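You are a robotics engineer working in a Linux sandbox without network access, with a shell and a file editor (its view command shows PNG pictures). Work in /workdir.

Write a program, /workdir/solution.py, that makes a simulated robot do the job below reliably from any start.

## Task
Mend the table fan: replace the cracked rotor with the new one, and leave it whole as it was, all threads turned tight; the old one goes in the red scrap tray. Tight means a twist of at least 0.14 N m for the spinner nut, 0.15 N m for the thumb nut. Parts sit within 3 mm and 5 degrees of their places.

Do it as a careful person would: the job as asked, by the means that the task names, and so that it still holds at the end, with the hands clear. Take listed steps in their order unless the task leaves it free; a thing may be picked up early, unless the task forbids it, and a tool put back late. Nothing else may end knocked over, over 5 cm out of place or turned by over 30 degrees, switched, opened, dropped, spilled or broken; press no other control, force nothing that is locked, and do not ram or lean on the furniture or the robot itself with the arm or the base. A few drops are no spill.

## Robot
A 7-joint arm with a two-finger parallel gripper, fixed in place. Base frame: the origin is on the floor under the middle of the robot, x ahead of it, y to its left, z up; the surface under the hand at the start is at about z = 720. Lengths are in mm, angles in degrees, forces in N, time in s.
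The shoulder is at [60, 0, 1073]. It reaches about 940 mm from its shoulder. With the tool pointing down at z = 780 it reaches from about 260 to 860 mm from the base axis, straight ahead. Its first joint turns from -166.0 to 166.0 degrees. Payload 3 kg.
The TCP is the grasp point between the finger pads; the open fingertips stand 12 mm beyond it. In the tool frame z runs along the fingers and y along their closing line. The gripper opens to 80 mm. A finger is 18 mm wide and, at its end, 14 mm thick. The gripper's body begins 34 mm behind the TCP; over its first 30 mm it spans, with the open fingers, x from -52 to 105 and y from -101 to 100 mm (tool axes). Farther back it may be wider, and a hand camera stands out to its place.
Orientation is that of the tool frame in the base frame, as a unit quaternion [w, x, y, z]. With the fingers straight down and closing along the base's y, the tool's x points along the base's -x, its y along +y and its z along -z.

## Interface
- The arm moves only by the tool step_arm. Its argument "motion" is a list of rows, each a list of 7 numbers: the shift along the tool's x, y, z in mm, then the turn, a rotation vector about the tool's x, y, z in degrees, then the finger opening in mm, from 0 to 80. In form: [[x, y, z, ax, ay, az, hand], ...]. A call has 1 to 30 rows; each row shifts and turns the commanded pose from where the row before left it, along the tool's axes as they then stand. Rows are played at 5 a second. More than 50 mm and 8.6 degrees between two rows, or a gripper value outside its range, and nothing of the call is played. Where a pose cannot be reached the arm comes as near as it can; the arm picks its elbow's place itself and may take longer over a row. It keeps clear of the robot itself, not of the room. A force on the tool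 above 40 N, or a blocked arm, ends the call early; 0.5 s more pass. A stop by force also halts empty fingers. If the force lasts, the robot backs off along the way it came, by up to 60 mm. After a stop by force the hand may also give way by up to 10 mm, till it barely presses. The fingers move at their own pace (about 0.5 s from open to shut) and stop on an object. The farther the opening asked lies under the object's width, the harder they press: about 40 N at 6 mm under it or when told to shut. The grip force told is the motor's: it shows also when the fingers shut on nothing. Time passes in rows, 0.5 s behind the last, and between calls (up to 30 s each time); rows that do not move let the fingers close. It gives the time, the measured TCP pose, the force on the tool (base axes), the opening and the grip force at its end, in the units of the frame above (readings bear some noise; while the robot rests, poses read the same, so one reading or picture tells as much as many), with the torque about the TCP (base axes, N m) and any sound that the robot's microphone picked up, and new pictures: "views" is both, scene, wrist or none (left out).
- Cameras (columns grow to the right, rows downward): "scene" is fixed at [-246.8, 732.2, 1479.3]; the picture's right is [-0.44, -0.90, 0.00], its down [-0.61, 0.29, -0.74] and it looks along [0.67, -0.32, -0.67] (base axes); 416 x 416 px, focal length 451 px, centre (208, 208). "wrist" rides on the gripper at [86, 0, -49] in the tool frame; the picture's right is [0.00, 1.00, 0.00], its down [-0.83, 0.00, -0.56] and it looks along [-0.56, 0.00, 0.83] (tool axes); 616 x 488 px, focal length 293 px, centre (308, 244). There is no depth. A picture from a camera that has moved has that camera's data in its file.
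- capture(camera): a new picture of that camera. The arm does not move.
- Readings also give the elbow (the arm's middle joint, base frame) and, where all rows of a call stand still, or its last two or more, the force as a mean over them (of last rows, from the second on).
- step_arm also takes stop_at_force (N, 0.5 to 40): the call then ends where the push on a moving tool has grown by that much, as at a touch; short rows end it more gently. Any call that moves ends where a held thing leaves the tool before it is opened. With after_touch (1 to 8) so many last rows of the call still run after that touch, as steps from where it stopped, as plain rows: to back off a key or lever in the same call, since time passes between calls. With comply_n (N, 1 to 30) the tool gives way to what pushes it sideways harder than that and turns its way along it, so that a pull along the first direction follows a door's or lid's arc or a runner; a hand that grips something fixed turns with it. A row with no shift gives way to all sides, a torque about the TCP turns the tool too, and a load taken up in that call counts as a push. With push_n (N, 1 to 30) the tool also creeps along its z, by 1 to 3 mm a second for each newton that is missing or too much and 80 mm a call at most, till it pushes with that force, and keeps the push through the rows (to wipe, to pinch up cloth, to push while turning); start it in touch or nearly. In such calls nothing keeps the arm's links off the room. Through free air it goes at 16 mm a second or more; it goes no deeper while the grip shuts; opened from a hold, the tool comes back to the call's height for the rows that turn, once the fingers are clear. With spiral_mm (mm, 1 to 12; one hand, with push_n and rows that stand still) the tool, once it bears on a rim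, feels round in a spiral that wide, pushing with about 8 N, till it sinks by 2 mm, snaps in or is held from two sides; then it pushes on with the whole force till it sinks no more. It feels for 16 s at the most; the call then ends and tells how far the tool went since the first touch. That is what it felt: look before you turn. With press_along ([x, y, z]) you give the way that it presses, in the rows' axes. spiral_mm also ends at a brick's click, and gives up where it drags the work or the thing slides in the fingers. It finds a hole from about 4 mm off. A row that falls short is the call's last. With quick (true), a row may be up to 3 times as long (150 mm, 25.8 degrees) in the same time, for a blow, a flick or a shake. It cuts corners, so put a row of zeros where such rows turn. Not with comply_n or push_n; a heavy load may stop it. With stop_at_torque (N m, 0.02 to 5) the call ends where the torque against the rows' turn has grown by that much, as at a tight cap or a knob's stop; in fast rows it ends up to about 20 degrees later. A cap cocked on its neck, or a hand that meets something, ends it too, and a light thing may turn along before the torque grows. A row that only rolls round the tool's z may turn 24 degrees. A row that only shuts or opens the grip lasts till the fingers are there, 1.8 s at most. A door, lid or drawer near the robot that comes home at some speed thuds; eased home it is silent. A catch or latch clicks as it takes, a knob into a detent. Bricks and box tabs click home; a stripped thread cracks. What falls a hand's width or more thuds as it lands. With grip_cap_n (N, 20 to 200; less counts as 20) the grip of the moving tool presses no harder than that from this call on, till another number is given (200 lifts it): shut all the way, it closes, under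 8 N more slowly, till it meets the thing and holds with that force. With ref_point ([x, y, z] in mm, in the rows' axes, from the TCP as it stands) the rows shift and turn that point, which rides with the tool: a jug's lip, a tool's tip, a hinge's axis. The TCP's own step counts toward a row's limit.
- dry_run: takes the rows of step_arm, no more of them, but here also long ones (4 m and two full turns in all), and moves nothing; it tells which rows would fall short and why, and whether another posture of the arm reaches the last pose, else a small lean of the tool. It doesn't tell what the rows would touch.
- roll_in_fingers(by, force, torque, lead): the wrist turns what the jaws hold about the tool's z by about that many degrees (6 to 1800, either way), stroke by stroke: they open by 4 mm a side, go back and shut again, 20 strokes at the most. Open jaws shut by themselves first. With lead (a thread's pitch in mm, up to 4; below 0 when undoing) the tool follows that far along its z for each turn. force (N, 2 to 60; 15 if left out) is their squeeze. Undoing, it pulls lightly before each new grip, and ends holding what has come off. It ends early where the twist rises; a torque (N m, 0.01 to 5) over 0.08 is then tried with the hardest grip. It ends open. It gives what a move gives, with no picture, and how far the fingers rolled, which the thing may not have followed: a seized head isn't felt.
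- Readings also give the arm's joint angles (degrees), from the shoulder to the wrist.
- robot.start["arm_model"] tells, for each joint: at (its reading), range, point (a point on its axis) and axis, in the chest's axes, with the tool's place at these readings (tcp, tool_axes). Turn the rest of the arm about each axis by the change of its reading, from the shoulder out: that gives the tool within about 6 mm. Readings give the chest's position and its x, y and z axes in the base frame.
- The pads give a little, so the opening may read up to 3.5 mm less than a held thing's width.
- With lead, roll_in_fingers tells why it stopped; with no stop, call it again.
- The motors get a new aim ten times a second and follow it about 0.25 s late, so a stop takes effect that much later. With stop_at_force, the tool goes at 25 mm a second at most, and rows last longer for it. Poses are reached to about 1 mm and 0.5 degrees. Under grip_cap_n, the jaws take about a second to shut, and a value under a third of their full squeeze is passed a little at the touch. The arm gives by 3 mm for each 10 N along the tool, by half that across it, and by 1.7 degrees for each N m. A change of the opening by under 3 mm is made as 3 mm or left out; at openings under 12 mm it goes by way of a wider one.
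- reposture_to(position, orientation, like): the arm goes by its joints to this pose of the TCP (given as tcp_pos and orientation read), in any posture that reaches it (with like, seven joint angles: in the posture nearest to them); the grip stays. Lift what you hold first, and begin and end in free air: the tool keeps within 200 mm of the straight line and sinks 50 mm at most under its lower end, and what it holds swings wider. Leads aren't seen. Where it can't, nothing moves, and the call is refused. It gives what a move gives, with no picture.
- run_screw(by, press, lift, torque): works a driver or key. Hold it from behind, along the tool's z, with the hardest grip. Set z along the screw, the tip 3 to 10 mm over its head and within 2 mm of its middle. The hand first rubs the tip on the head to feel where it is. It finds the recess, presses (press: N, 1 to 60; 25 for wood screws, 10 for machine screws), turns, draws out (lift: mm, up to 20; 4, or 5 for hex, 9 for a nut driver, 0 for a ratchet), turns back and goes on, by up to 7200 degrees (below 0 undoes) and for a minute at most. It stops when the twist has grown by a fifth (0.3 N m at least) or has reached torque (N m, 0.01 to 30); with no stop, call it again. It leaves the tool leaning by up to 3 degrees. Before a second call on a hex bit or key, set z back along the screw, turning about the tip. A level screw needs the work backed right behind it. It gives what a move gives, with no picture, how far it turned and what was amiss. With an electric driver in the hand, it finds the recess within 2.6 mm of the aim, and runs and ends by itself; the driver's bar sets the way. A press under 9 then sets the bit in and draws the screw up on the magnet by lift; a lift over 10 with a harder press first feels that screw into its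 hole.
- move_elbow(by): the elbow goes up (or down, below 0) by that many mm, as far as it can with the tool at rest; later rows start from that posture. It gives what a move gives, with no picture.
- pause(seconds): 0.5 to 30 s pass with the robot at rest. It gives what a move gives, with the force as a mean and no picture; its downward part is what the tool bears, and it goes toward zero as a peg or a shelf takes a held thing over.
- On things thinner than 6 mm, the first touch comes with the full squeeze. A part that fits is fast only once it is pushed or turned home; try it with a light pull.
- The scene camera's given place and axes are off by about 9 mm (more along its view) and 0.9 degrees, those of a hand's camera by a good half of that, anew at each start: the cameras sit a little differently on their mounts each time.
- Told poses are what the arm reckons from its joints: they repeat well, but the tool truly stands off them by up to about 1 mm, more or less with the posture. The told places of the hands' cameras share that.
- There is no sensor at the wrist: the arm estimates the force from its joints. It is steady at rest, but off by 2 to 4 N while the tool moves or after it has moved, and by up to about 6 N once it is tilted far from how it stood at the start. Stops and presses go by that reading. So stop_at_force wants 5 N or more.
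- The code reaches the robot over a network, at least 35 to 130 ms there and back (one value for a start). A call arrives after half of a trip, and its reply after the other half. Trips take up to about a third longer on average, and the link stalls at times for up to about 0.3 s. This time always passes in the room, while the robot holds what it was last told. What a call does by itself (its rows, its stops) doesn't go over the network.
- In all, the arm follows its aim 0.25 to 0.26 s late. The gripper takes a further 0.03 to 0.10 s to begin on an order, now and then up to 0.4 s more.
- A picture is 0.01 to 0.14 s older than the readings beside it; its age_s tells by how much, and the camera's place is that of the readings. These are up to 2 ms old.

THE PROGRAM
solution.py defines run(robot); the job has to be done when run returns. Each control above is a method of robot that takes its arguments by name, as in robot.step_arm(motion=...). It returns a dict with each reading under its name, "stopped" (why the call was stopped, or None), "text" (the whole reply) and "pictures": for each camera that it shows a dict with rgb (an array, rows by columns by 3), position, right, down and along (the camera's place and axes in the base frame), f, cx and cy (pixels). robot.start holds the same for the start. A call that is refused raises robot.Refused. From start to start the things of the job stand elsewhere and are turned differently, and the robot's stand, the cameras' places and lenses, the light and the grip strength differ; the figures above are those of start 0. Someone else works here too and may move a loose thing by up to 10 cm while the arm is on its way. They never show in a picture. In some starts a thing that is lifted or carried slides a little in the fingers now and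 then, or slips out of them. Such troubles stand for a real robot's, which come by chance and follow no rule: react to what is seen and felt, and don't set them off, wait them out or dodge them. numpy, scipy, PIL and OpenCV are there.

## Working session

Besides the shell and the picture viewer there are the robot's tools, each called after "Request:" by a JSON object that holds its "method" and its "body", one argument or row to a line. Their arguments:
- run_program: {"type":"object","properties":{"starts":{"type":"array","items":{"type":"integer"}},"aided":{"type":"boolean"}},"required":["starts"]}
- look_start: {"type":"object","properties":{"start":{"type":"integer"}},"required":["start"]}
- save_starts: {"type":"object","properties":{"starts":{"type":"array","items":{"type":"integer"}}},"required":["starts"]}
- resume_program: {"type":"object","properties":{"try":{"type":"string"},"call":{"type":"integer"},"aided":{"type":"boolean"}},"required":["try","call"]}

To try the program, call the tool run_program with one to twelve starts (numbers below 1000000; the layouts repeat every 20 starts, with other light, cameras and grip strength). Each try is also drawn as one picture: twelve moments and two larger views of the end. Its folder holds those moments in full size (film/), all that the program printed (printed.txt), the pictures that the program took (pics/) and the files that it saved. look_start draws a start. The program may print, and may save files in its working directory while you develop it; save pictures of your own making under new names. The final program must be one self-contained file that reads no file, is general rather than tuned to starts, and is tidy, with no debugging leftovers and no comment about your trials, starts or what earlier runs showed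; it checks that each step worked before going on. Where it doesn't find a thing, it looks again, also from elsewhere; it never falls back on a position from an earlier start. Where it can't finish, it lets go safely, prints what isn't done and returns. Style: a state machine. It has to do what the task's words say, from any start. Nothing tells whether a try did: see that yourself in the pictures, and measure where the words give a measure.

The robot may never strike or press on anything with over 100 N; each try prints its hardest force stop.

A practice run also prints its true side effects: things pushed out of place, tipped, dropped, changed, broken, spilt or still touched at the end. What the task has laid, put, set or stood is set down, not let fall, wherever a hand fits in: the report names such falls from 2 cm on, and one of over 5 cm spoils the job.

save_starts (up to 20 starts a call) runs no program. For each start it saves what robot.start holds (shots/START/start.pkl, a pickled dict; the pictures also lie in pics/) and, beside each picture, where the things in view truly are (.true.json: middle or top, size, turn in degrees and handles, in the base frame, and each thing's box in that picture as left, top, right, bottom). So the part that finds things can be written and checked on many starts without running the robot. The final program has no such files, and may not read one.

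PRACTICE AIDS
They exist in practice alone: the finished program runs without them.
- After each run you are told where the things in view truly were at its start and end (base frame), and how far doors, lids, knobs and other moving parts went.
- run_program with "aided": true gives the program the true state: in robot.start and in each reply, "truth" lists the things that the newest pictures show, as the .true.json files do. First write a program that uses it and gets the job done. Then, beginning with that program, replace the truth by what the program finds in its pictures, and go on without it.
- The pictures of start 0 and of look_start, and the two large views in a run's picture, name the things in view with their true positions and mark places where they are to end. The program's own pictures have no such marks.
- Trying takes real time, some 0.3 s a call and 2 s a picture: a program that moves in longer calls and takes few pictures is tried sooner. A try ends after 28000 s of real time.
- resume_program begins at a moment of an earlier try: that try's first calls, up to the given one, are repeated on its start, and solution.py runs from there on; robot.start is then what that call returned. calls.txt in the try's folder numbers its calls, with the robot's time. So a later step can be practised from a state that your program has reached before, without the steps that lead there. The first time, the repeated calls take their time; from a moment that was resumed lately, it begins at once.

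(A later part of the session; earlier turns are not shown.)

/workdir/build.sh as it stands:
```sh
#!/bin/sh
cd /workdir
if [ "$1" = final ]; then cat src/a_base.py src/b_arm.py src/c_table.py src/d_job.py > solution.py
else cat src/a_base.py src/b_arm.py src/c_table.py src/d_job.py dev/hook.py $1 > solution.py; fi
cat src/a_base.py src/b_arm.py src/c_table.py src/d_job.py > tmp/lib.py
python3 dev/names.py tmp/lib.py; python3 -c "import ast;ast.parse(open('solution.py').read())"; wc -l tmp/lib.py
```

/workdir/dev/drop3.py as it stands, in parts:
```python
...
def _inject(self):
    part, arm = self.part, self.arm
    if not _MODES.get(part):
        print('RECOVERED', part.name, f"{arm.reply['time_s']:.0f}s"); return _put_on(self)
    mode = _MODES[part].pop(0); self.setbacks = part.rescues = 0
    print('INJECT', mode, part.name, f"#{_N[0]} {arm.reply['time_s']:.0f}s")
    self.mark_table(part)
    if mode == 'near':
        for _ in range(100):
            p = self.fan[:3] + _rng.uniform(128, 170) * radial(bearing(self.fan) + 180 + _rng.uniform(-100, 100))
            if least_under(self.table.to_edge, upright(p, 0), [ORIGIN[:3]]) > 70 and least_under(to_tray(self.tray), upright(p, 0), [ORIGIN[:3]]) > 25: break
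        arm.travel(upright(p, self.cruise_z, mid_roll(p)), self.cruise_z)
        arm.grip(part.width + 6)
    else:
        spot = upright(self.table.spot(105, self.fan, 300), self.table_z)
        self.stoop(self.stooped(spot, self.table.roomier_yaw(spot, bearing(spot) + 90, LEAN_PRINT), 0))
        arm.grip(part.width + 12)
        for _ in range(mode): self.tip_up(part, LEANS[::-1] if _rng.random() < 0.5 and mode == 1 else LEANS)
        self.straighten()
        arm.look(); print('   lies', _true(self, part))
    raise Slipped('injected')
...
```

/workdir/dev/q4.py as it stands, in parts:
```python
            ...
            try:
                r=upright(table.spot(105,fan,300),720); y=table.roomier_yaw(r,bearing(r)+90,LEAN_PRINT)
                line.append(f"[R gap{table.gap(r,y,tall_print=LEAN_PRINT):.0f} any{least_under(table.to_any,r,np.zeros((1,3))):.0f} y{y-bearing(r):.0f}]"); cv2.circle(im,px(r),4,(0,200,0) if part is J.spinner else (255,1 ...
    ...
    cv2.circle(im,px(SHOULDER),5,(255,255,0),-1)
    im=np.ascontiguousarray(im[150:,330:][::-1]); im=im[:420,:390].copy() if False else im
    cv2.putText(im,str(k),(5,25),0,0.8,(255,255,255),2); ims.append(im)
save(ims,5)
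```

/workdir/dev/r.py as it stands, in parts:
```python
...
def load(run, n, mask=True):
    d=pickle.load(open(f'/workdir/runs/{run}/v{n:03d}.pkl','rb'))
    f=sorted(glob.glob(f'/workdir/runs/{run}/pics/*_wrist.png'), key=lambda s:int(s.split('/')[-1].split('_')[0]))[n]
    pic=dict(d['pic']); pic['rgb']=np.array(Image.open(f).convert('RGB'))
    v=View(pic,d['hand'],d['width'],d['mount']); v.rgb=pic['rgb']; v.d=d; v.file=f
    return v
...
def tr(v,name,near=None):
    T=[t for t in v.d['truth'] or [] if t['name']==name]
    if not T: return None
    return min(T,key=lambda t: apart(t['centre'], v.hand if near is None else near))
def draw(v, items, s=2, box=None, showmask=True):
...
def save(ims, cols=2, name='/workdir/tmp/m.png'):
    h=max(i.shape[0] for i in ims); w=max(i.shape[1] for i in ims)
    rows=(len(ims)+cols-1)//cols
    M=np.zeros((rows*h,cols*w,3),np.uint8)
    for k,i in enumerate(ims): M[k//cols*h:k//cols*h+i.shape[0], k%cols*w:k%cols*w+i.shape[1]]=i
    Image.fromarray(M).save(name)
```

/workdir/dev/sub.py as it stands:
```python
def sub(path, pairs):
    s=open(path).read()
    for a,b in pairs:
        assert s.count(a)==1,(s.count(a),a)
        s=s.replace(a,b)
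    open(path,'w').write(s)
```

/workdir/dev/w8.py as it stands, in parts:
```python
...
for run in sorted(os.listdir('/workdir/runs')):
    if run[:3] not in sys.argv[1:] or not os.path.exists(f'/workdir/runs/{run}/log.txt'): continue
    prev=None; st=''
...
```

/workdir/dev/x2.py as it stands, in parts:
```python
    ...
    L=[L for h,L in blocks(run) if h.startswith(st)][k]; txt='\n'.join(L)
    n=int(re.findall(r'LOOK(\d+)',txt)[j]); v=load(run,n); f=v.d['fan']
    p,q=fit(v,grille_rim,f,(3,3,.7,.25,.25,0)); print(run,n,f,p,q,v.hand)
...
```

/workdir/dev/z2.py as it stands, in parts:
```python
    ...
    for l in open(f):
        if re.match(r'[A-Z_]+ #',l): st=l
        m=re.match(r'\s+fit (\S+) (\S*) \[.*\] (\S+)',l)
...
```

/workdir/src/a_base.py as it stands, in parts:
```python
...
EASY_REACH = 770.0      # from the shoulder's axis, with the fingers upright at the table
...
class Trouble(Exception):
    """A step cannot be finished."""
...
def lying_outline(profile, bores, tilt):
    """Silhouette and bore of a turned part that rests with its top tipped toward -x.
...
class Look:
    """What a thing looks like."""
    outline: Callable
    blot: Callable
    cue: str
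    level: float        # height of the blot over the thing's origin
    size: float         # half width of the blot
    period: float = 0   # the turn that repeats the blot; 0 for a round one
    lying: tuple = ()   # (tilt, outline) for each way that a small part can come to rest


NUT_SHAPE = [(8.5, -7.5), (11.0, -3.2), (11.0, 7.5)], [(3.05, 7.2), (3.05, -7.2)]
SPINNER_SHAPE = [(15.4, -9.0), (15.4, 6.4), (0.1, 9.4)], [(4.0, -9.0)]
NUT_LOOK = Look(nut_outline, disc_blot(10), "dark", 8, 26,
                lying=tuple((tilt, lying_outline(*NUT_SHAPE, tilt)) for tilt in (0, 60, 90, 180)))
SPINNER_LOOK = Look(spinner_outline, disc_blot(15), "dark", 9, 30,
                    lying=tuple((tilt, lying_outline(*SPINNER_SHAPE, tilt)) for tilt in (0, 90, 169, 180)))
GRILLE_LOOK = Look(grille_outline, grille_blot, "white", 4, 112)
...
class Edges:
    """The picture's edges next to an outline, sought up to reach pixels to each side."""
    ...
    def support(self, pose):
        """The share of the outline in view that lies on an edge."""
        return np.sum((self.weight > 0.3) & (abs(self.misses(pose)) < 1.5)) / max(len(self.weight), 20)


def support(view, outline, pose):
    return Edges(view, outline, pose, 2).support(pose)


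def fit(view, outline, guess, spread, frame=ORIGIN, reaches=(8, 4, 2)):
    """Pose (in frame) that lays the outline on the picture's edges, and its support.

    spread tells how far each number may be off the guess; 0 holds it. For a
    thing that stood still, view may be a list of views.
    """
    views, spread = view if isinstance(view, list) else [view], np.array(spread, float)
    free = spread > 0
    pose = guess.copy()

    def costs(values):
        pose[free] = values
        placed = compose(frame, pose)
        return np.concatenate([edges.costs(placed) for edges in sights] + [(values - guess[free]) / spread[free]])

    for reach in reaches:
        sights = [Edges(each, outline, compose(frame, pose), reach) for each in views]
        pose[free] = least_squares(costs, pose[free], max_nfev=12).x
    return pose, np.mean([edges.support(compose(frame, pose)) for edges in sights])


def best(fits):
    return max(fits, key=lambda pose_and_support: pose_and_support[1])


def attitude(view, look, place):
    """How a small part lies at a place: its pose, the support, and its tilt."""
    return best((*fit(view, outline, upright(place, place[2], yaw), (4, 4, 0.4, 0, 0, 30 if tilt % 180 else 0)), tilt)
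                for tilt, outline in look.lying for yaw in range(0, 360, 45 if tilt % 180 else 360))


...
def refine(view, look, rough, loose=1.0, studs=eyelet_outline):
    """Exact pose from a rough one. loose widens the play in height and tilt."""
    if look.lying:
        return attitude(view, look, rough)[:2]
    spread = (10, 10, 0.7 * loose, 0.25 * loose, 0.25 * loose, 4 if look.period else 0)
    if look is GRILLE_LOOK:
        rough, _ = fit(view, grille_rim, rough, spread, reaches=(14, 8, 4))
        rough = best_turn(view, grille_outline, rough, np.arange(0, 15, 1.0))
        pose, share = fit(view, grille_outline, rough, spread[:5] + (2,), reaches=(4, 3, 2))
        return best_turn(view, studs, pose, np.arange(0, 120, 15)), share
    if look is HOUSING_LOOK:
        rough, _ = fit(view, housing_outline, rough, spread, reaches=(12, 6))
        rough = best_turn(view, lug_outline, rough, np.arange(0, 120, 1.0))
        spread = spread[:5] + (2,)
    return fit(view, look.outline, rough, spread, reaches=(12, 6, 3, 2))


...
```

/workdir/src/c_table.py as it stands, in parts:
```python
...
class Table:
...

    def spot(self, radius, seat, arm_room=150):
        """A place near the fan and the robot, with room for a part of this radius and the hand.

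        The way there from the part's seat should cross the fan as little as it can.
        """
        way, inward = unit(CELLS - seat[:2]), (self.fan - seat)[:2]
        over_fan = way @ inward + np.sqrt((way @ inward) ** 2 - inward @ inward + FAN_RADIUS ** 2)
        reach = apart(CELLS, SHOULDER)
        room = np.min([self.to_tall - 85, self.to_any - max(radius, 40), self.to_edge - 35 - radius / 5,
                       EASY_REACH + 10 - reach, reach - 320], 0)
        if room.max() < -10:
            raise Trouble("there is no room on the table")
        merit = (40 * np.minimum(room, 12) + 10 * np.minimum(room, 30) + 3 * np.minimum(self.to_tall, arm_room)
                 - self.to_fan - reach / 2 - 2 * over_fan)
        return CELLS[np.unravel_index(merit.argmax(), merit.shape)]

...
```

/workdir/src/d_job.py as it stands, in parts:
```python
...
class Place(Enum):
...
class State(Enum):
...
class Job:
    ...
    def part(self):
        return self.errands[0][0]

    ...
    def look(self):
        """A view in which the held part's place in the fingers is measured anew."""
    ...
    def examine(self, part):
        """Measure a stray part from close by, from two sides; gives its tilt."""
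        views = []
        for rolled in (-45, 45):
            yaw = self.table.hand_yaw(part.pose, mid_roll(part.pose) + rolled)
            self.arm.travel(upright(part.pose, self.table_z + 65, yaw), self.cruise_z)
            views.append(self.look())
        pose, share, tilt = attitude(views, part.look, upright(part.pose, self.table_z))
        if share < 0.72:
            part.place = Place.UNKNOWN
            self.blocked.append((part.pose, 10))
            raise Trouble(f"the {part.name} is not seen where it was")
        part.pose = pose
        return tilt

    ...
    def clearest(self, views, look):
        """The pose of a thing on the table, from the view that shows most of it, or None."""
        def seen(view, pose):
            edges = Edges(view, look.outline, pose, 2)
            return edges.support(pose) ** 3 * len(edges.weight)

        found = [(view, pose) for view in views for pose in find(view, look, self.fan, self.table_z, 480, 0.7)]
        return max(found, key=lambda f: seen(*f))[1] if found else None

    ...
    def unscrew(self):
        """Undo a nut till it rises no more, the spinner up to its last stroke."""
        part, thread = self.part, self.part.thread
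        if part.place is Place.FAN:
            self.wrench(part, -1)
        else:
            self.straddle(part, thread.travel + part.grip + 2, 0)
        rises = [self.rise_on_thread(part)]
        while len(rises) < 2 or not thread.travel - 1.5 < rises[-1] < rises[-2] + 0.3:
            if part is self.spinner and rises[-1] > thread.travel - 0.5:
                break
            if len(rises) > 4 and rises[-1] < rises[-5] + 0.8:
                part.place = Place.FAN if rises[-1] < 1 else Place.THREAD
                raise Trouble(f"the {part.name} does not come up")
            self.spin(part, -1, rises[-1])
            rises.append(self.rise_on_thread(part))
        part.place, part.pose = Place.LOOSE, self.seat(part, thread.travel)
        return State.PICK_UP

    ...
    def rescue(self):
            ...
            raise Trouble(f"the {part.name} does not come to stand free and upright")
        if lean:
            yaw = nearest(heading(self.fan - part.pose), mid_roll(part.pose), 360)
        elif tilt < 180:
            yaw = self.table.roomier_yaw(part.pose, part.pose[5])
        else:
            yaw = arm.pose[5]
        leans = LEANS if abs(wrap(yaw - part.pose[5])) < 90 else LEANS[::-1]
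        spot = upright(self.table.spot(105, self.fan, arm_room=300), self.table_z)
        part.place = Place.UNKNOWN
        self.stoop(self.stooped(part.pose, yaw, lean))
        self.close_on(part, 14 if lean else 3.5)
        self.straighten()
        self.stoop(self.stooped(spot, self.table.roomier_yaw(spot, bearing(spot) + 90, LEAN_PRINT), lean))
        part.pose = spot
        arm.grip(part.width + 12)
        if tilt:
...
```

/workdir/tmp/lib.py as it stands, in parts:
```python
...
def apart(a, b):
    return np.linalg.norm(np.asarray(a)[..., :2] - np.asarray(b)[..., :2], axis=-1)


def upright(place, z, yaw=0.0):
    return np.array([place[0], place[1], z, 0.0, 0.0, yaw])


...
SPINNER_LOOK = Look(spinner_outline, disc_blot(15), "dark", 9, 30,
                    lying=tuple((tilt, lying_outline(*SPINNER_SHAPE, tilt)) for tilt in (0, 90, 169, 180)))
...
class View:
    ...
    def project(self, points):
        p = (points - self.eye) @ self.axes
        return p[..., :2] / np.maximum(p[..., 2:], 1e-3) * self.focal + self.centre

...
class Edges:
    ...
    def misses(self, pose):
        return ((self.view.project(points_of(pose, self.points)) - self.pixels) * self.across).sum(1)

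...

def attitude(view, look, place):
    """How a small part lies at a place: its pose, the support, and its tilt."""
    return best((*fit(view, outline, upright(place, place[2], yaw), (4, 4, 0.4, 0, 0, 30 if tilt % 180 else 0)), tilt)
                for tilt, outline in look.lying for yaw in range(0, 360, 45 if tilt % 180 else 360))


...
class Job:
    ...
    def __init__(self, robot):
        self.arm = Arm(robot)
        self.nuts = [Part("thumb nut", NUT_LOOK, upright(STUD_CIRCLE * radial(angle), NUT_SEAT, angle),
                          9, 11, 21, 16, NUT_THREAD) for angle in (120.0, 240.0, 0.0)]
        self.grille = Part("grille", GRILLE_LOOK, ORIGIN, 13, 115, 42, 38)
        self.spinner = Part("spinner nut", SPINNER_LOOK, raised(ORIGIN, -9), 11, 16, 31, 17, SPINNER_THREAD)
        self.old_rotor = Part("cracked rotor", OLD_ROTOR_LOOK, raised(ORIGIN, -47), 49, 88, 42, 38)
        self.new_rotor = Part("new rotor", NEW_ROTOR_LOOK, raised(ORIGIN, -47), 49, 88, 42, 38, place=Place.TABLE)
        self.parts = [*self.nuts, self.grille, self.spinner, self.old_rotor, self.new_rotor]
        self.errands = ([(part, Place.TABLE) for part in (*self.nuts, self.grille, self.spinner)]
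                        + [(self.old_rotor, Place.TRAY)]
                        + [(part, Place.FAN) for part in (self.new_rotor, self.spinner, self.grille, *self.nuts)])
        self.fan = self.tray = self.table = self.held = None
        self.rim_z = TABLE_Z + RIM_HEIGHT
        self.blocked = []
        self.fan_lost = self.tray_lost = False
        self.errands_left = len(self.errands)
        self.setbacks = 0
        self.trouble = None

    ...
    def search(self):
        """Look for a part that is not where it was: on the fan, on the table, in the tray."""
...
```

```bash
cd /workdir/dev && cat > q12.py <<'EOF'
from r import *
import re,os
S=[]
for run in sorted(r for r in os.listdir('/workdir/runs') if r.startswith('016')):
    st=None; L=[]
    for l in open(f'/workdir/runs/{run}/log.txt'):
        if re.match('[A-Z_]+ #',l): st=l.split()[0]; L=[]
        m=re.search(r'LOOK(\d+)',l)
        if m: L.append(int(m[1]))
        if st=='RESCUE' and 'attitude' in l:
            v=load(run,L[0]); t=tr(v,'spinner nut')
            if t and apart(t['centre'],v.hand)<10: S.append((run,L[:2],t['tilt'],t['centre'],l.split()[-2:]))
pickle.dump(S,open('/workdir/tmp/sp.pkl','wb'))
for s in S: print(s)
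ims=[]
for run,L,tilt,c,_ in [s for s in S if 80<s[2]<100][:6]+[s for s in S if s[2]>100][:2]+[s for s in S if s[2]<10][:1]:
    V=[load(run,i) for i in L]; p,q,t=attitude(V,SPINNER_LOOK,upright(c,720))
    for v in V:
        u=v.project(np.array(c,float)).astype(int); x,y=u-48
        im=draw(v,[(dict(SPINNER_LOOK.lying)[t],p)],3,(x,y,x+96,y+96)).copy(); cv2.putText(im,f"{tilt} {q:.2f} {t}",(3,16),0,0.55,(255,255,0),2); ims.append(im)
save(ims,6)
EOF
python3 q12.py
```

```text
('016_start10', [95, 96], 180, [660.0, -67.0, 729.0], ['0.86', '180'])
('016_start10', [101, 102], 86, [659.0, -64.0, 736.0], ['0.77', '90'])
('016_start10', [107, 108], 0, [659.0, -67.0, 729.0], ['1.00', '0'])
('016_start10', [119, 120], 86, [662.0, -66.0, 736.0], ['0.81', '90'])
('016_start10', [125, 126], 180, [662.0, -56.0, 729.0], ['0.88', '180'])
('016_start10', [131, 132], 86, [660.0, -63.0, 736.0], ['0.73', '90'])
('016_start10', [137, 138], 0, [659.0, -62.0, 729.0], ['0.95', '0'])
('016_start10', [152, 153], 180, [660.0, -60.0, 729.0], ['0.88', '180'])
('016_start10', [158, 159], 90, [663.0, -65.0, 736.0], ['0.83', '90'])
('016_start10', [164, 165], 0, [658.0, -66.0, 729.0], ['0.98', '0'])
('016_start12', [96, 97], 180, [-65.0, 761.0, 729.0], ['0.94', '180'])
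('016_start12', [102, 103], 180, [-40.0, 770.0, 729.0], ['0.95', '180'])
('016_start12', [108, 109], 180, [-42.0, 770.0, 729.0], ['0.95', '180'])
('016_start12', [114, 115], 180, [-40.0, 770.0, 729.0], ['0.95', '180'])
('016_start14', [102, 103], 180, [-39.0, 622.0, 729.0], ['0.82', '180'])
('016_start14', [108, 109], 86, [817.0, 104.0, 736.0], ['0.72', '90'])
('016_start18', [96, 97], 180, [827.0, 105.0, 729.0], ['0.92', '180'])
('016_start18', [102, 103], 180, [829.0, 99.0, 729.0], ['0.87', '180'])
('016_start18', [108, 109], 180, [830.0, 98.0, 729.0], ['0.90', '180'])
('016_start18', [114, 115], 180, [830.0, 97.0, 729.0], ['0.91', '180'])
('016_start6', [122, 123], 180, [765.0, -55.0, 729.0], ['0.89', '180'])
('016_start6', [128, 129], 86, [760.0, -84.0, 736.0], ['0.74', '90'])
('016_start6', [134, 135], 0, [766.0, -84.0, 729.0], ['0.96', '0'])
('016_start7', [103, 104], 180, [-181.0, 701.0, 729.0], ['0.86', '180'])
('016_start7', [109, 110], 86, [-154.0, 698.0, 736.0], ['0.81', '90'])
('016_start7', [115, 116], 0, [-153.0, 693.0, 729.0], ['0.94', '0'])
```

View /workdir/tmp/m.png

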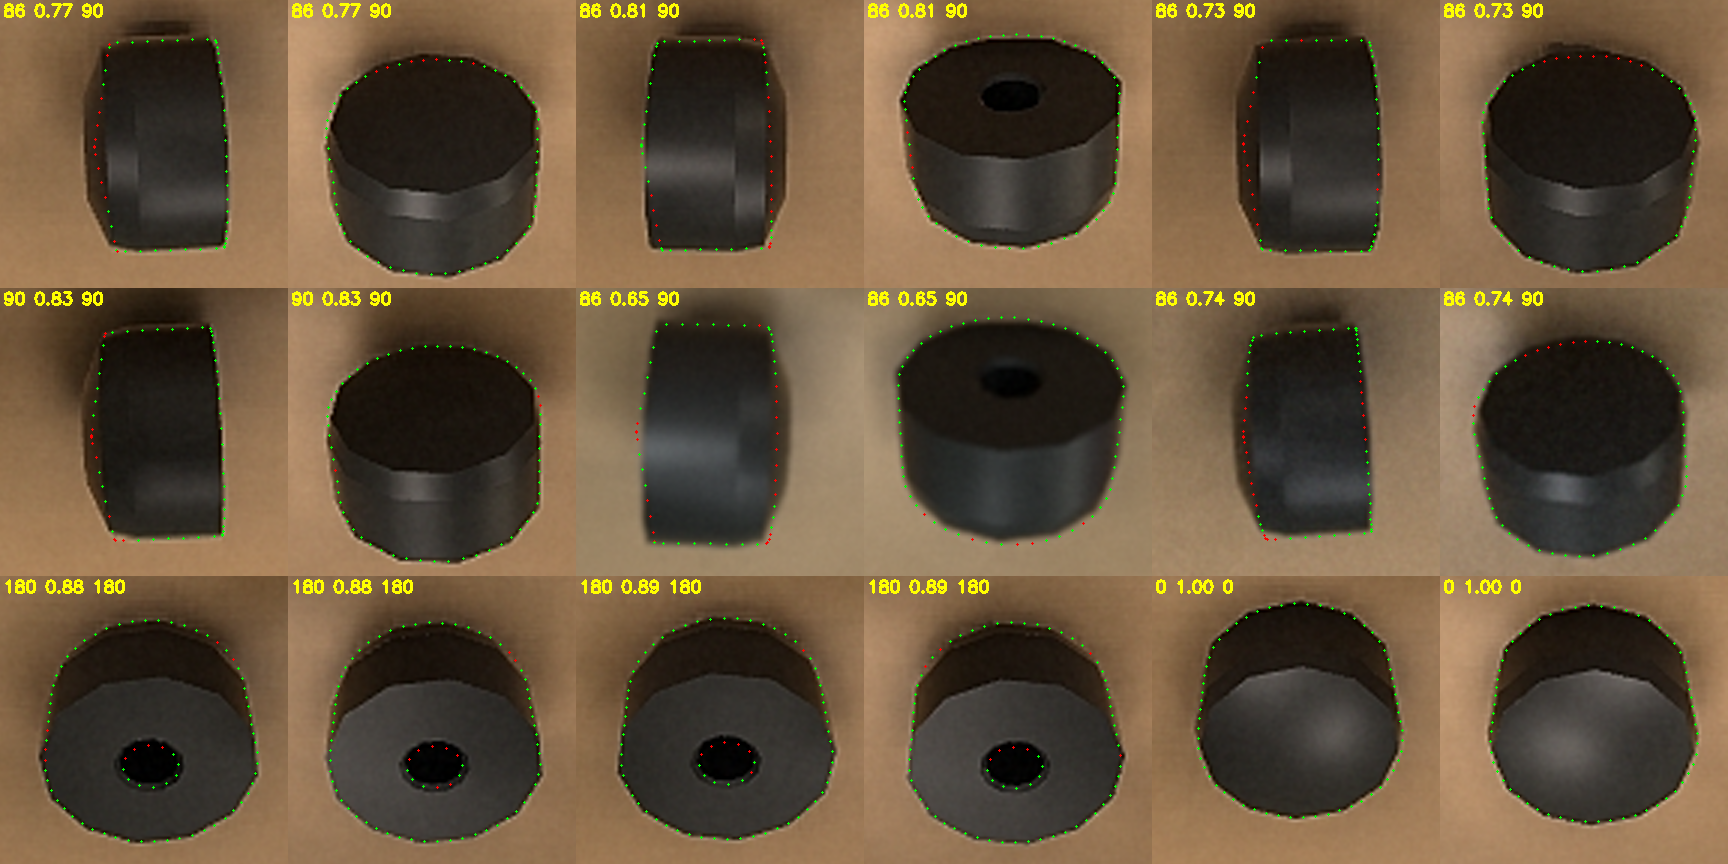

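```bash
cd /workdir && python3 - <<'EOF'
import sys; sys.path.insert(0,'dev')
from sub import sub
sub('src/a_base.py',[
("    lying: tuple = ()   # (tilt, outline) for each way that a small part can come to rest","    lying: Optional[dict] = None    # a small part's outline for each tilt at which it can come to rest"),
("[(15.4, -9.0), (15.4, 6.4), (0.1, 9.4)], [(4.0, -9.0)]","[(15.6, -9.0), (15.6, 4.0), (15.0, 9.0)], [(4.3, -9.0)]"),
("lying=tuple((tilt, lying_outline(*NUT_SHAPE, tilt)) for tilt in (0, 60, 90, 180)))","lying={tilt: lying_outline(*NUT_SHAPE, tilt) for tilt in (0, 60, 90, 180)})"),
("lying=tuple((tilt, lying_outline(*SPINNER_SHAPE, tilt)) for tilt in (0, 90, 169, 180)))","lying={tilt: lying_outline(*SPINNER_SHAPE, tilt) for tilt in (0, 88, 180)})"),
("""def fit(view, outline""",'''def evidence(view, outline, pose):
    """Grows with how much of an outline is in view, and more with how well that lies on edges."""
    edges = Edges(view, outline, pose, 2)
    return edges.support(pose) ** 3 * len(edges.weight)


def fit(view, outline'''),
('''def attitude(view, look, place):
    """How a small part lies at a place: its pose, the support, and its tilt."""
    return best((*fit(view, outline, upright(place, place[2], yaw), (4, 4, 0.4, 0, 0, 30 if tilt % 180 else 0)), tilt)
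                for tilt, outline in look.lying for yaw in range(0, 360, 45 if tilt % 180 else 360))
''','''def attitude(views, look, place):
    """How a small part lies at a place: its pose, the support, and its tilt."""
    fits = [(*fit(views, outline, upright(place, place[2], yaw), (4, 4, 0.4, 0, 0, 30 if tilt % 180 else 0)), tilt)
            for tilt, outline in look.lying.items() for yaw in range(0, 360, 45 if tilt % 180 else 360)]
    return max(fits, key=lambda f: sum(evidence(view, look.lying[f[2]], f[0]) for view in views))
'''),
("return attitude(view, look, rough)[:2]","return attitude([view], look, rough)[:2]")])
sub('src/d_job.py',[("""        def seen(view, pose):
            edges = Edges(view, look.outline, pose, 2)
            return edges.support(pose) ** 3 * len(edges.weight)

""",""),("key=lambda f: seen(*f))","key=lambda f: evidence(f[0], look.outline, f[1]))"),
("            self.blocked.append((part.pose, 10))\n",""),("if share < 0.72:","if share < 0.68:"),
("self.table.spot(105, self.fan, arm_room=300)","self.table.spot(105, self.fan, to_lean=True)")])
sub('src/c_table.py',[("def spot(self, radius, seat, arm_room=150):","def spot(self, radius, seat, to_lean=False):"),
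("""        The way there from the part's seat should cross the fan as little as it can.
        \"\"\"
""","""        The way there from the part's seat should cross the fan as little as it can.
        A hand that is to lean there needs more room for the arm, and reaches less far.
        \"\"\"
        arm_room, farthest = (300, EASY_REACH - 30) if to_lean else (150, EASY_REACH + 10)
"""),("EASY_REACH + 10 - reach, reach - 320","farthest - reach, reach - 320")])
sub('dev/drop3.py',[("self.table.spot(105, self.fan, 300)","self.table.spot(105, self.fan, True)")])
EOF
./build.sh; cd dev; sed -i 's/table.spot(105,fan,300)/table.spot(105,fan,True)/' q4.py; python3 q4.py | grep -o '^[0-9]* \|\[R[^]]*\]' | tr '\n' ' ' | sed 's/\] \([0-9]\)/]\n\1/g' | paste - - ; cat > q13.py <<'EOF'
from r import *
import re,os
from multiprocessing import Pool
S=[]
for run in sorted(r for r in os.listdir('/workdir/runs') if r[:3] in('015','016')):
    st=None; L=[]; name='thumb nut' if run<'016' else 'spinner nut'
    for l in open(f'/workdir/runs/{run}/log.txt'):
        if re.match('[A-Z_]+ #',l): st=l.split()[0]; L=[]
        m=re.search(r'LOOK(\d+)',l)
        if m: L.append(int(m[1]))
        if st=='RESCUE' and 'attitude' in l:
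            v=load(run,L[0]); t=tr(v,name)
            if t and apart(t['centre'],v.hand)<10: S.append((run,L[:2],t['tilt'],t['centre'],l.split()[-3:],name))
def one(s):
    run,L,tilt,c,old,name=s; look=NUT_LOOK if run<'016' else SPINNER_LOOK
    V=[load(run,i) for i in L]; p,q,t=attitude(V,look,upright(c,720))
    alt=''
    if t%180:
        p2,q2=fit(V,look.lying[t],p+[0,0,0,0,0,180],(4,4,.4,0,0,30)); alt=f"yaw {p[5]%360:.0f} old {old[0]} ratio {sum(evidence(v,look.lying[t],p2) for v in V)/sum(evidence(v,look.lying[t],p) for v in V):.2f}"
    return f"{run[2:]} {L[0]} true {tilt} -> {t} q {q:.2f} d {apart(p,c):.1f} {alt}",tilt,t,q
R=Pool(2).map(one,S,1)
for s,tilt,t,q in R:
    if t%180 or abs(tilt-t)>5 or q<0.9: print(s)
print(len(R))
EOF
OMP_NUM_THREADS=1 python3 q13.py
```

```text
longest line 120
1621 tmp/lib.py
0  [R gap128 any136 y90] [R gap54 any99 y90]	1  [R gap68 any113 y90] [R gap66 any110 y90]
2  [R gap77 any111 y90] [R none]	3  [R gap122 any136 y90] [R none]
4  [R gap120 any129 y90] [R gap106 any118 y90]	5  [R gap109 any136 y90] [R gap67 any111 y90]
6  [R gap122 any173 y90] [R none]	7  [R gap95 any137 y-90] [R gap102 any121 y90]
8  [R gap103 any137 y-90] [R gap69 any103 y90]	9  [R gap120 any149 y-90] [R gap86 any113 y90]
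10  [R gap103 any136 y90] [R gap99 any107 y90]	11  [R gap122 any139 y-90] [R gap84 any126 y90]
12  [R gap92 any118 y90] [R gap92 any118 y90]	13  [R gap115 any138 y90] [R gap89 any130 y90]
14  [R gap88 any119 y90] [R gap88 any119 y90]	15  [R gap123 any136 y90] [R gap98 any105 y90]
16  [R gap113 any136 y90] [R gap71 any99 y90]	17  [R gap100 any123 y90] [R gap88 any116 y90]
18  [R gap111 any136 y90] [R gap55 any100 y90]	19  [R gap121 any177 y90] [R gap101 any121 y-90] 
5_start0 37 true 90 -> 90 q 0.88 d 0.5 yaw 175 old 174.6] ratio 0.20
5_start0 67 true 58 -> 60 q 0.89 d 0.3 yaw 357 old -3.5] ratio 0.04
5_start0 73 true 90 -> 90 q 0.84 d 0.7 yaw 179 old 178.6] ratio 0.09
5_start1 53 true 90 -> 90 q 0.91 d 0.6 yaw 170 old 169.7] ratio 0.17
5_start1 77 true 58 -> 60 q 0.91 d 0.4 yaw 352 old -7.5] ratio 0.06
5_start13 43 true 90 -> 90 q 0.92 d 0.9 yaw 3 old 3.3] ratio 0.10
5_start13 76 true 90 -> 90 q 0.95 d 0.3 yaw 182 old 182.4] ratio 0.16
5_start17 37 true 90 -> 90 q 0.86 d 0.2 yaw 9 old 9.1] ratio 0.24
5_start17 55 true 90 -> 90 q 0.87 d 1.0 yaw 96 old 96.0] ratio 0.11
5_start17 76 true 90 -> 90 q 0.98 d 1.4 yaw 50 old 49.9] ratio 0.16
5_start2 57 true 90 -> 90 q 0.99 d 0.9 yaw 90 old 89.8] ratio 0.20
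5_start2 63 true 90 -> 90 q 1.00 d 0.3 yaw 279 old 279.0] ratio 0.37
5_start2 69 true 90 -> 90 q 0.94 d 1.1 yaw 81 old 80.7] ratio 0.17
5_start2 87 true 90 -> 90 q 0.98 d 0.7 yaw 3 old 3.9] ratio 0.12
5_start7 43 true 90 -> 90 q 1.00 d 0.5 yaw 179 old 178.5] ratio 0.17
5_start7 49 true 90 -> 90 q 1.00 d 0.0 yaw 195 old 195.1] ratio 0.31
5_start7 55 true 90 -> 90 q 0.92 d 0.5 yaw 2 old 2.4] ratio 0.20
5_start7 61 true 58 -> 60 q 0.92 d 0.6 yaw 178 old 178.6] ratio 0.04
5_start7 63 true 58 -> 60 q 0.94 d 0.5 yaw 180 old 179.7] ratio 0.04
5_start9 44 true 58 -> 60 q 0.85 d 1.3 yaw 98 old 97.5] ratio 0.12
6_start10 95 true 180 -> 180 q 0.78 d 0.4 
6_start10 101 true 86 -> 88 q 0.69 d 1.0 yaw 86 old 86.6] ratio 0.95
6_start10 107 true 0 -> 0 q 0.64 d 0.8 
6_start10 119 true 86 -> 88 q 0.68 d 0.5 yaw 266 old 86.0] ratio 0.58
6_start10 125 true 180 -> 180 q 0.83 d 0.6 
6_start10 131 true 86 -> 88 q 0.71 d 0.9 yaw 84 old 83.7] ratio 0.61
6_start10 137 true 0 -> 0 q 0.64 d 0.2 
6_start10 152 true 180 -> 180 q 0.75 d 0.3 
6_start10 158 true 90 -> 88 q 0.62 d 0.5 yaw 86 old 87.3] ratio 0.78
6_start10 164 true 0 -> 0 q 0.61 d 0.3 
6_start12 96 true 180 -> 180 q 0.75 d 0.2 
6_start12 102 true 180 -> 180 q 0.74 d 0.2 
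6_start12 108 true 180 -> 180 q 0.73 d 0.6 
6_start12 114 true 180 -> 180 q 0.72 d 0.6 
6_start14 102 true 180 -> 180 q 0.66 d 0.2 
6_start14 108 true 86 -> 88 q 0.66 d 0.6 yaw 278 old 95.8] ratio 0.52
6_start18 96 true 180 -> 180 q 0.77 d 0.6 
6_start18 102 true 180 -> 180 q 0.78 d 1.3 
6_start18 108 true 180 -> 180 q 0.75 d 1.1 
6_start18 114 true 180 -> 180 q 0.76 d 1.7 
6_start6 122 true 180 -> 180 q 0.77 d 0.8 
6_start6 128 true 86 -> 88 q 0.61 d 0.9 yaw 86 old 88.8] ratio 0.98
6_start6 134 true 0 -> 0 q 0.61 d 0.3 
6_start7 103 true 180 -> 180 q 0.76 d 0.3 
6_start7 109 true 86 -> 88 q 0.62 d 0.9 yaw 16 old 13.3] ratio 0.66
6_start7 115 true 0 -> 0 q 0.62 d 0.2 
66
```

```bash
cd /workdir/runs && for a in "6 243 259" "7 247 263" "18 249 259" "12 283 296"; do set -- $a; echo == $1; awk -v a=$2 -v b=$3 '/^  #/{n=substr($1,2)+0; if(n>a+2&&n<=b-2) print}' 016_start$1/log.txt | cut -c1-210; done
```

```text
== 6
  #246 582s 21rf [765.1 -79.7 742.6   0.1   0.1  83.5] F [ 0.0 -0.1  0.6] Tz0.1 w30.6 ff29.0 T(765 -80 b726 y40 t0) 
  #247 583s 4rf [764.7 -80.3 736.9   0.1   0.1  83.5] F [ 0.1 -0.9  1.2] Tz0.12 w30.6 ff28.9 T(765 -80 b720 y40 t0) 
  #248 584s 1r [764.7 -80.3 736.9   0.1   0.1  83.5] F [ 0.0 -1.0  1.3] Tz0.12 w42.6 ff0.1 T(764 -81 b720 y40 t0) 
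  #249 585s 4rf [764.6 -84.2 736.9  27.8  -2.8  83.6] F [ 0.7 -0.1  1.4] Tz0.19 w42.6 ff0.1 T(764 -81 b720 y40 t0) 
  #250 587s 1r [764.6 -83.7 736.9  27.9  -2.9  83.6] F [0.7 0.3 1.7] Tz0.2 w30.6 ff30.3 T(765 -81 b720 y40 t0) 
  #251 588s 3rf [764.0 -85.1 751.5  27.9  -2.9  83.6] F [0.3 0.6 1.0] Tz-0.02 w30.6 ff30.1 T(764 -82 b735 y40 t0) 
  #252 591s 10rf [764.5 -83.2 751.2 -45.8   5.1  83.2] F [ 0.4  0.2 -0.7] Tz0.09 w30.6 ff30.1 T(764 -91 b721 y10 t74) 
  #253 593s 11rf [763.6 -83.9 743.2 -45.9   5.2  83.2] F [1.0 0.1 1.3] Tz0.08 w30.6 ff29.7 T(763 -91 b713 y9 t74) STOP stopped in row 9: the force on the tool changed by as much as was asked; th
  #254 594s 1r [763.6 -83.9 743.2 -45.9   5.2  83.2] F [ 1.4 -0.1  0.9] Tz0.08 w42.6 ff0.1 T(762 -56 b720 y-37 t180) 
  #255 597s 10rf [764.3 -88.4 737.6  27.9  -3.1  83.3] F [0.9 0.0 1.5] Tz0.15 w42.6 ff0.1 T(762 -56 b720 y-37 t180) 
  #256 598s 1r [763.3 -87.8 737.2  27.9  -3.1  83.3] F [-0.2 -0.1  0.6] Tz0.05 w0.0 ff17.3 T(762 -56 b720 y-37 t180) 
  #257 599s 1r [763.3 -87.8 737.2  27.9  -3.1  83.3] F [-0.1  0.0  0.8] Tz0.06 w39.0 ff0.1 T(762 -56 b720 y-37 t180) 
== 7
  #250 585s 22rf [-150.7  694.8  741.9   -0.0    0.2  196.7] F [-1.7 -0.4  2.3] Tz-0.07 w30.8 ff40.9 T(-152 695 b726 y133 t0) 
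  #251 587s 4rf [-150.2  695.0  738.0   -0.0    0.2  196.7] F [-2.5 -1.1  1.0] Tz0.19 w30.8 ff41.3 T(-151 695 b721 y133 t0) 
  #252 588s 1r [-150.1  696.1  737.9   -0.0    0.2  197.2] F [-2.0 -1.2  1.4] Tz0.0 w42.6 ff0.1 T(-151 694 b720 y133 t0) 
  #253 589s 4rf [-146.7  696.5  738.4   -8.2   26.5  197.2] F [1.3 0.9 0.9] Tz0.03 w42.6 ff0.0 T(-151 694 b720 y133 t0) 
  #254 590s 1r [-146.5  696.5  738.2   -8.2   26.4  197.2] F [1.5 1.1 1.0] Tz0.04 w30.4 ff41.4 T(-151 695 b720 y133 t0) 
  #255 592s 3rf [-146.2  697.1  750.3   -8.0   26.9  197.2] F [0.2 1.4 0.1] Tz0.06 w30.4 ff40.9 T(-151 695 b732 y133 t0) 
  #256 594s 10rf [-145.1  697.9  752.2   13.6  -44.3  197.1] F [ 1.4 -2.4  1.1] Tz0.42 w30.4 ff41.2 T(-139 700 b722 y115 t74) 
  #257 596s 11rf [-146.4  697.2  745.0   13.5  -44.0  197.2] F [ 0.0 -1.1  2.8] Tz0.16 w30.4 ff41.1 T(-140 699 b715 y115 t74) STOP stopped in row 8: the force on the tool changed by as much as was asked; th
  #258 598s 1r [-146.3  697.2  745.0   13.6  -43.7  197.1] F [ 0.2 -0.2  2.0] Tz0.07 w43.3 ff0.0 T(-181 701 b720 y52 t180) 
  #259 600s 10rf [-142.8  697.7  737.4   -8.6   26.5  197.4] F [1.1 1.0 1.1] Tz0.0 w43.3 ff0.0 T(-181 701 b720 y52 t180) 
  #260 601s 1r [-142.2  698.4  737.7   -8.6   26.5  197.3] F [0.8 1.1 1.3] Tz0.0 w0.0 ff32.1 T(-181 701 b720 y52 t180) 
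  #261 602s 1r [-142.1  698.4  737.7   -8.6   26.5  197.3] F [0.8 1.0 1.3] Tz0.0 w39.1 ff0.1 T(-181 701 b720 y52 t180) 
== 18
  #252 593s 17rf [830.0  99.2 845.7   0.4   0.1 -82.6] F [-0.5  1.5  2.3] Tz0.19 w31.2 ff29.9 T(830 98 b828 y-139 t0) 
  #253 598s 21rf [830.7  99.4 743.2  -0.2   0.1 -82.6] F [0.9 0.5 1.3] Tz0.03 w31.2 ff29.8 T(830 98 b725 y-139 t0) 
  #254 599s 4rf [829.9  99.8 737.9  -0.2   0.1 -82.6] F [ 0.2 -0.3 -0.2] Tz0.04 w31.2 ff30.3 T(829 98 b720 y-139 t0) 
  #255 600s 1r [829.9 100.2 738.0   0.2   0.0 -82.5] F [ 0.2 -0.8 -0.7] Tz-0.02 w43.1 ff0.1 T(829 99 b720 y-139 t0) 
  #256 602s 6rf [828.7  96.3 737.3  40.3   5.3 -82.5] F [2.0 2.7 1.3] Tz0.13 w43.1 ff0.1 T(829 99 b720 y-139 t0) 
  #257 603s 1r [828.7  96.3 737.7  40.3   5.3 -82.5] F [1.7 2.4 1.1] Tz0.06 w39.1 ff0.1 T(829 99 b720 y-139 t0) 
== 12
  #286 671s 6rf [-65.3 761.1 736.6  -0.2   0.2 189.4] F [1.4 1.1 0.1] Tz0.1 w48.6 ff0.1 T(-65 761 b720 y52 t180) 
  #287 672s 1r [-65.3 761.1 736.8  -0.2   0.2 189.4] F [1.4 1.1 0.0] Tz0.1 w30.8 ff38.9 T(-65 761 b720 y52 t180) 
  #288 677s 23rf [-65.1 761.2 847.8  -0.2   0.2 189.4] F [ 0.7 -0.7  1.0] Tz-0.07 w30.8 ff38.6 T(-65 761 b831 y52 t180) 
  #289 678s 2r [-64.3 760.7 923.8   0.2   0.1 189.5] F [0.3 0.2 0.4] Tz-0.06 w30.8 ff37.9 T(-64 760 b907 y52 t180) 
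  #290 679s 1r [-40.9 770.1 923.8   0.0  -0.2 187.5] F [ 0.5 -1.8  0.9] Tz-0.16 w30.8 ff37.9 T(-41 770 b907 y50 t180) 
  #291 682s 16rf [-40.3 770.2 847.7   0.0  -0.2 187.5] F [ 1.8 -0.6  1.8] Tz0.07 w30.8 ff38.2 T(-40 770 b831 y50 t180) 
  #292 687s 21rf [-40.2 770.4 742.7   0.1   0.5 187.5] F [ 2.1 -0.4  1.4] Tz0.07 w30.8 ff38.0 T(-40 770 b726 y50 t180) 
  #293 689s 4rf [-40.1 769.8 736.8  -0.1  -0.2 187.6] F [ 1.5 -1.2  1.0] Tz0.01 w30.8 ff38.1 T(-40 770 b720 y50 t180) 
  #294 690s 1r [-40.1 769.8 736.8  -0.1  -0.2 187.6] F [ 1.4 -1.2  1.0] Tz0.01 w42.7 ff0.0 T(-40 770 b720 y50 t180) 
```

```bash
cd /workdir/dev && cat > q14.py <<'EOF'
from r import *
S=pickle.load(open('/workdir/tmp/sp.pkl','rb'))
S=[S[i] for i in (0,1,2,3,5,6,10,15,16,21,22,24,25)]
D=[]
for run,L,tilt,c,_ in S:
    V=[load(run,i) for i in L]; p,q,t=attitude(V,SPINNER_LOOK,upright(c,720)); D.append([V,p,t])
def sc(x,show=False):
    r0,r1,z1,r2,h,b=x; prof=[(r0,-h/2),(r1,z1),(r2,h/2)]; O={t:lying_outline(prof,[(b,-h/2)],t) for t in (0,88,180)}; Q=[];E=[]
    for d in D:
        V,p,t=d; p2,q=fit(V,O[t],p,(4,4,.4,0,0,30 if t%180 else 0),reaches=(4,2)); Q.append(q)
        for v in V:
            e=Edges(v,O[t],p2,4); E.append(np.mean(np.log1p(e.misses(p2)**2)))
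    if show: print(np.round(x,2),[f"{d[2]}:{q:.2f}" for d,q in zip(D,Q)])
    return np.mean(E)
x=np.array([15.4,15.4,4,15,18,4.3]); b=sc(x,True)
for st in (0.6,0.3,0.15):
    for it in range(2):
        for i in range(6):
            for s in (1,-1):
                while True:
                    y=x.copy(); y[i]+=s*st*(3 if i==2 else 1); v=sc(y)
                    if v<b-1e-4: x,b=y,v
                    else: break
    print(b); sc(x,True)
ims=[]
r0,r1,z1,r2,h,bb=x; prof=[(r0,-h/2),(r1,z1),(r2,h/2)]
for V,p,t in D[:6]:
    O=lying_outline(prof,[(bb,-h/2)],t); p,q=fit(V,O,p,(4,4,.4,0,0,30 if t%180 else 0))
    for v in V:
        u=v.project(p[:3]+[0,0,11]).astype(int); a,c=u-48
        ims.append(draw(v,[(O,p)],3,(a,c,a+96,c+96)))
save(ims,6)
EOF
python3 q14.py
```

```text
[15.4 15.4  4.0 15.0 18.0  4.3] ['180:0.75', '88:0.68', '0:0.66', '88:0.72', '88:0.69', '0:0.66', '180:0.74', '88:0.68', '180:0.76', '88:0.70', '0:0.62', '88:0.70', '0:0.62']
0.3712573365280724
[15.4 15.4  5.8 12.6 18.0  4.3] ['180:0.94', '88:0.88', '0:0.99', '88:0.91', '88:0.86', '0:0.98', '180:0.96', '88:0.86', '180:0.96', '88:0.91', '0:0.98', '88:0.86', '0:0.93']
0.2839450902790442
[15.7 15.1  5.8  9.3 18.6  4.3] ['180:0.98', '88:0.97', '0:0.98', '88:0.92', '88:0.95', '0:1.00', '180:1.00', '88:0.92', '180:0.98', '88:0.97', '0:1.00', '88:0.93', '0:0.94']
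0.26958290591533446
[15.7 15.1  5.8  8.0 18.8  4.3] ['180:0.97', '88:0.97', '0:0.98', '88:0.95', '88:0.96', '0:1.00', '180:1.00', '88:0.92', '180:0.97', '88:0.96', '0:1.00', '88:0.95', '0:0.94']
```

View /workdir/tmp/m.png

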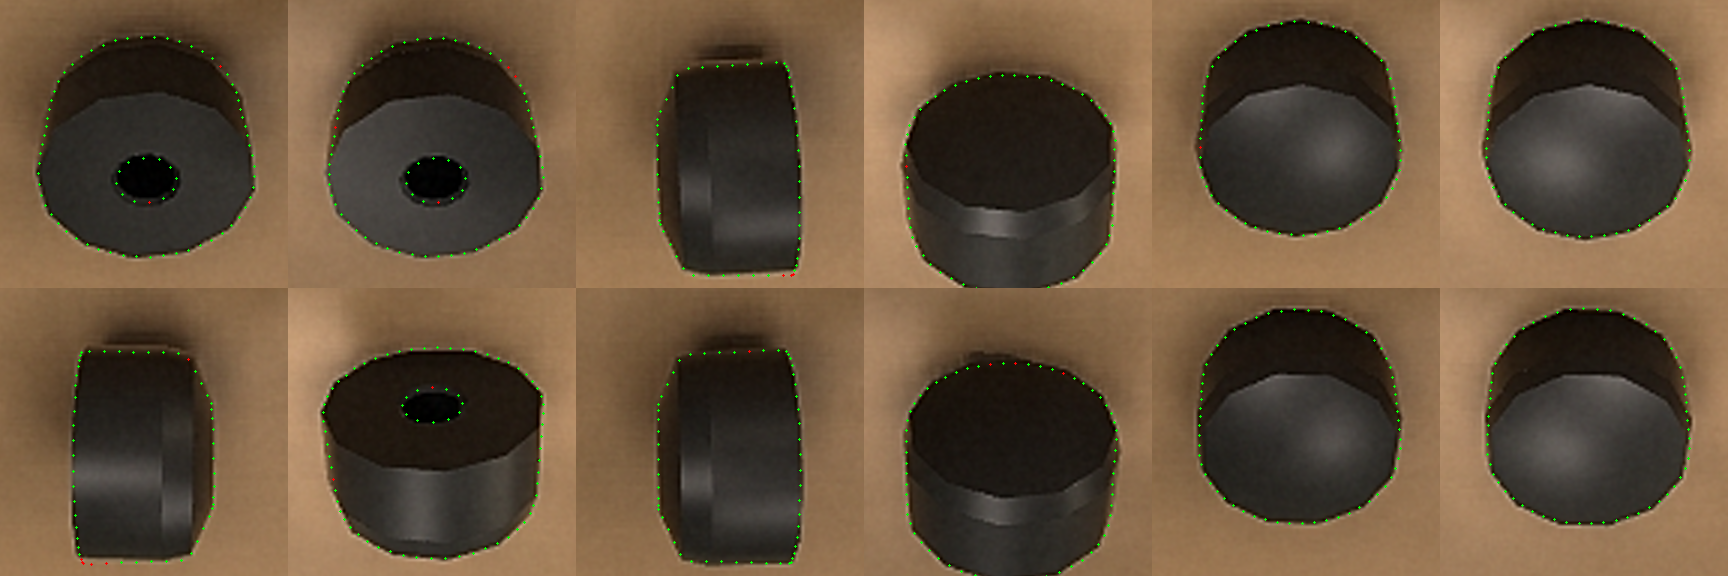

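```bash
cd /workdir && python3 - <<'EOF'
import sys; sys.path.insert(0,'dev')
from sub import sub
sub('src/a_base.py',[("[(15.6, -9.0), (15.6, 4.0), (15.0, 9.0)], [(4.3, -9.0)]","[(15.7, -9.4), (15.1, 5.8), (8.0, 9.4)], [(4.3, -9.4)]")])
sub('src/d_job.py',[("self.table.spot(105, self.fan, to_lean=True)","self.table.spot(95, self.fan, to_lean=True)"),("if share < 0.68:","if share < 0.7:"),
("""                part.place = Place.FAN
                return State.CHOOSE
        raise Trouble(f"the {part.name} does not come tight")""","""                print(f"A {part.name} is in its seat, turned tight with {sorted(twists[-3:])[-2]:.2f} N m.")
                part.place = Place.FAN
                return State.CHOOSE
        raise Trouble(f"the {part.name} does not come tight")""")])
sub('dev/drop3.py',[("spot(105,","spot(95,")])
EOF
./build.sh; cd dev; sed -i 's/table.spot(105,fan,True)/table.spot(95,fan,True)/; s/im\[150:,330:\]/im[250:,230:]/; s/^save(ims,5)/save([cv2.resize(i,None,fx=.62,fy=.62,interpolation=cv2.INTER_AREA) for i in ims],5)/' q4.py; python3 q4.py | grep -c 'R none';  OMP_NUM_THREADS=1 python3 q13.py | grep -v '^5_'
```

```text
longest line 120
1622 tmp/lib.py
2
6_start10 101 true 86 -> 88 q 0.97 d 0.4 yaw 85 old 86.6] ratio 0.18
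6_start10 119 true 86 -> 88 q 0.94 d 0.3 yaw 266 old 86.0] ratio 0.13
6_start10 131 true 86 -> 88 q 0.96 d 0.6 yaw 83 old 83.7] ratio 0.16
6_start10 158 true 90 -> 88 q 0.94 d 0.4 yaw 87 old 87.3] ratio 0.36
6_start14 102 true 180 -> 180 q 0.89 d 0.1 
6_start14 108 true 86 -> 88 q 0.92 d 0.4 yaw 277 old 95.8] ratio 0.19
6_start6 128 true 86 -> 88 q 0.95 d 0.5 yaw 85 old 88.8] ratio 0.20
6_start7 109 true 86 -> 88 q 0.91 d 0.4 yaw 17 old 13.3] ratio 0.32
66
```

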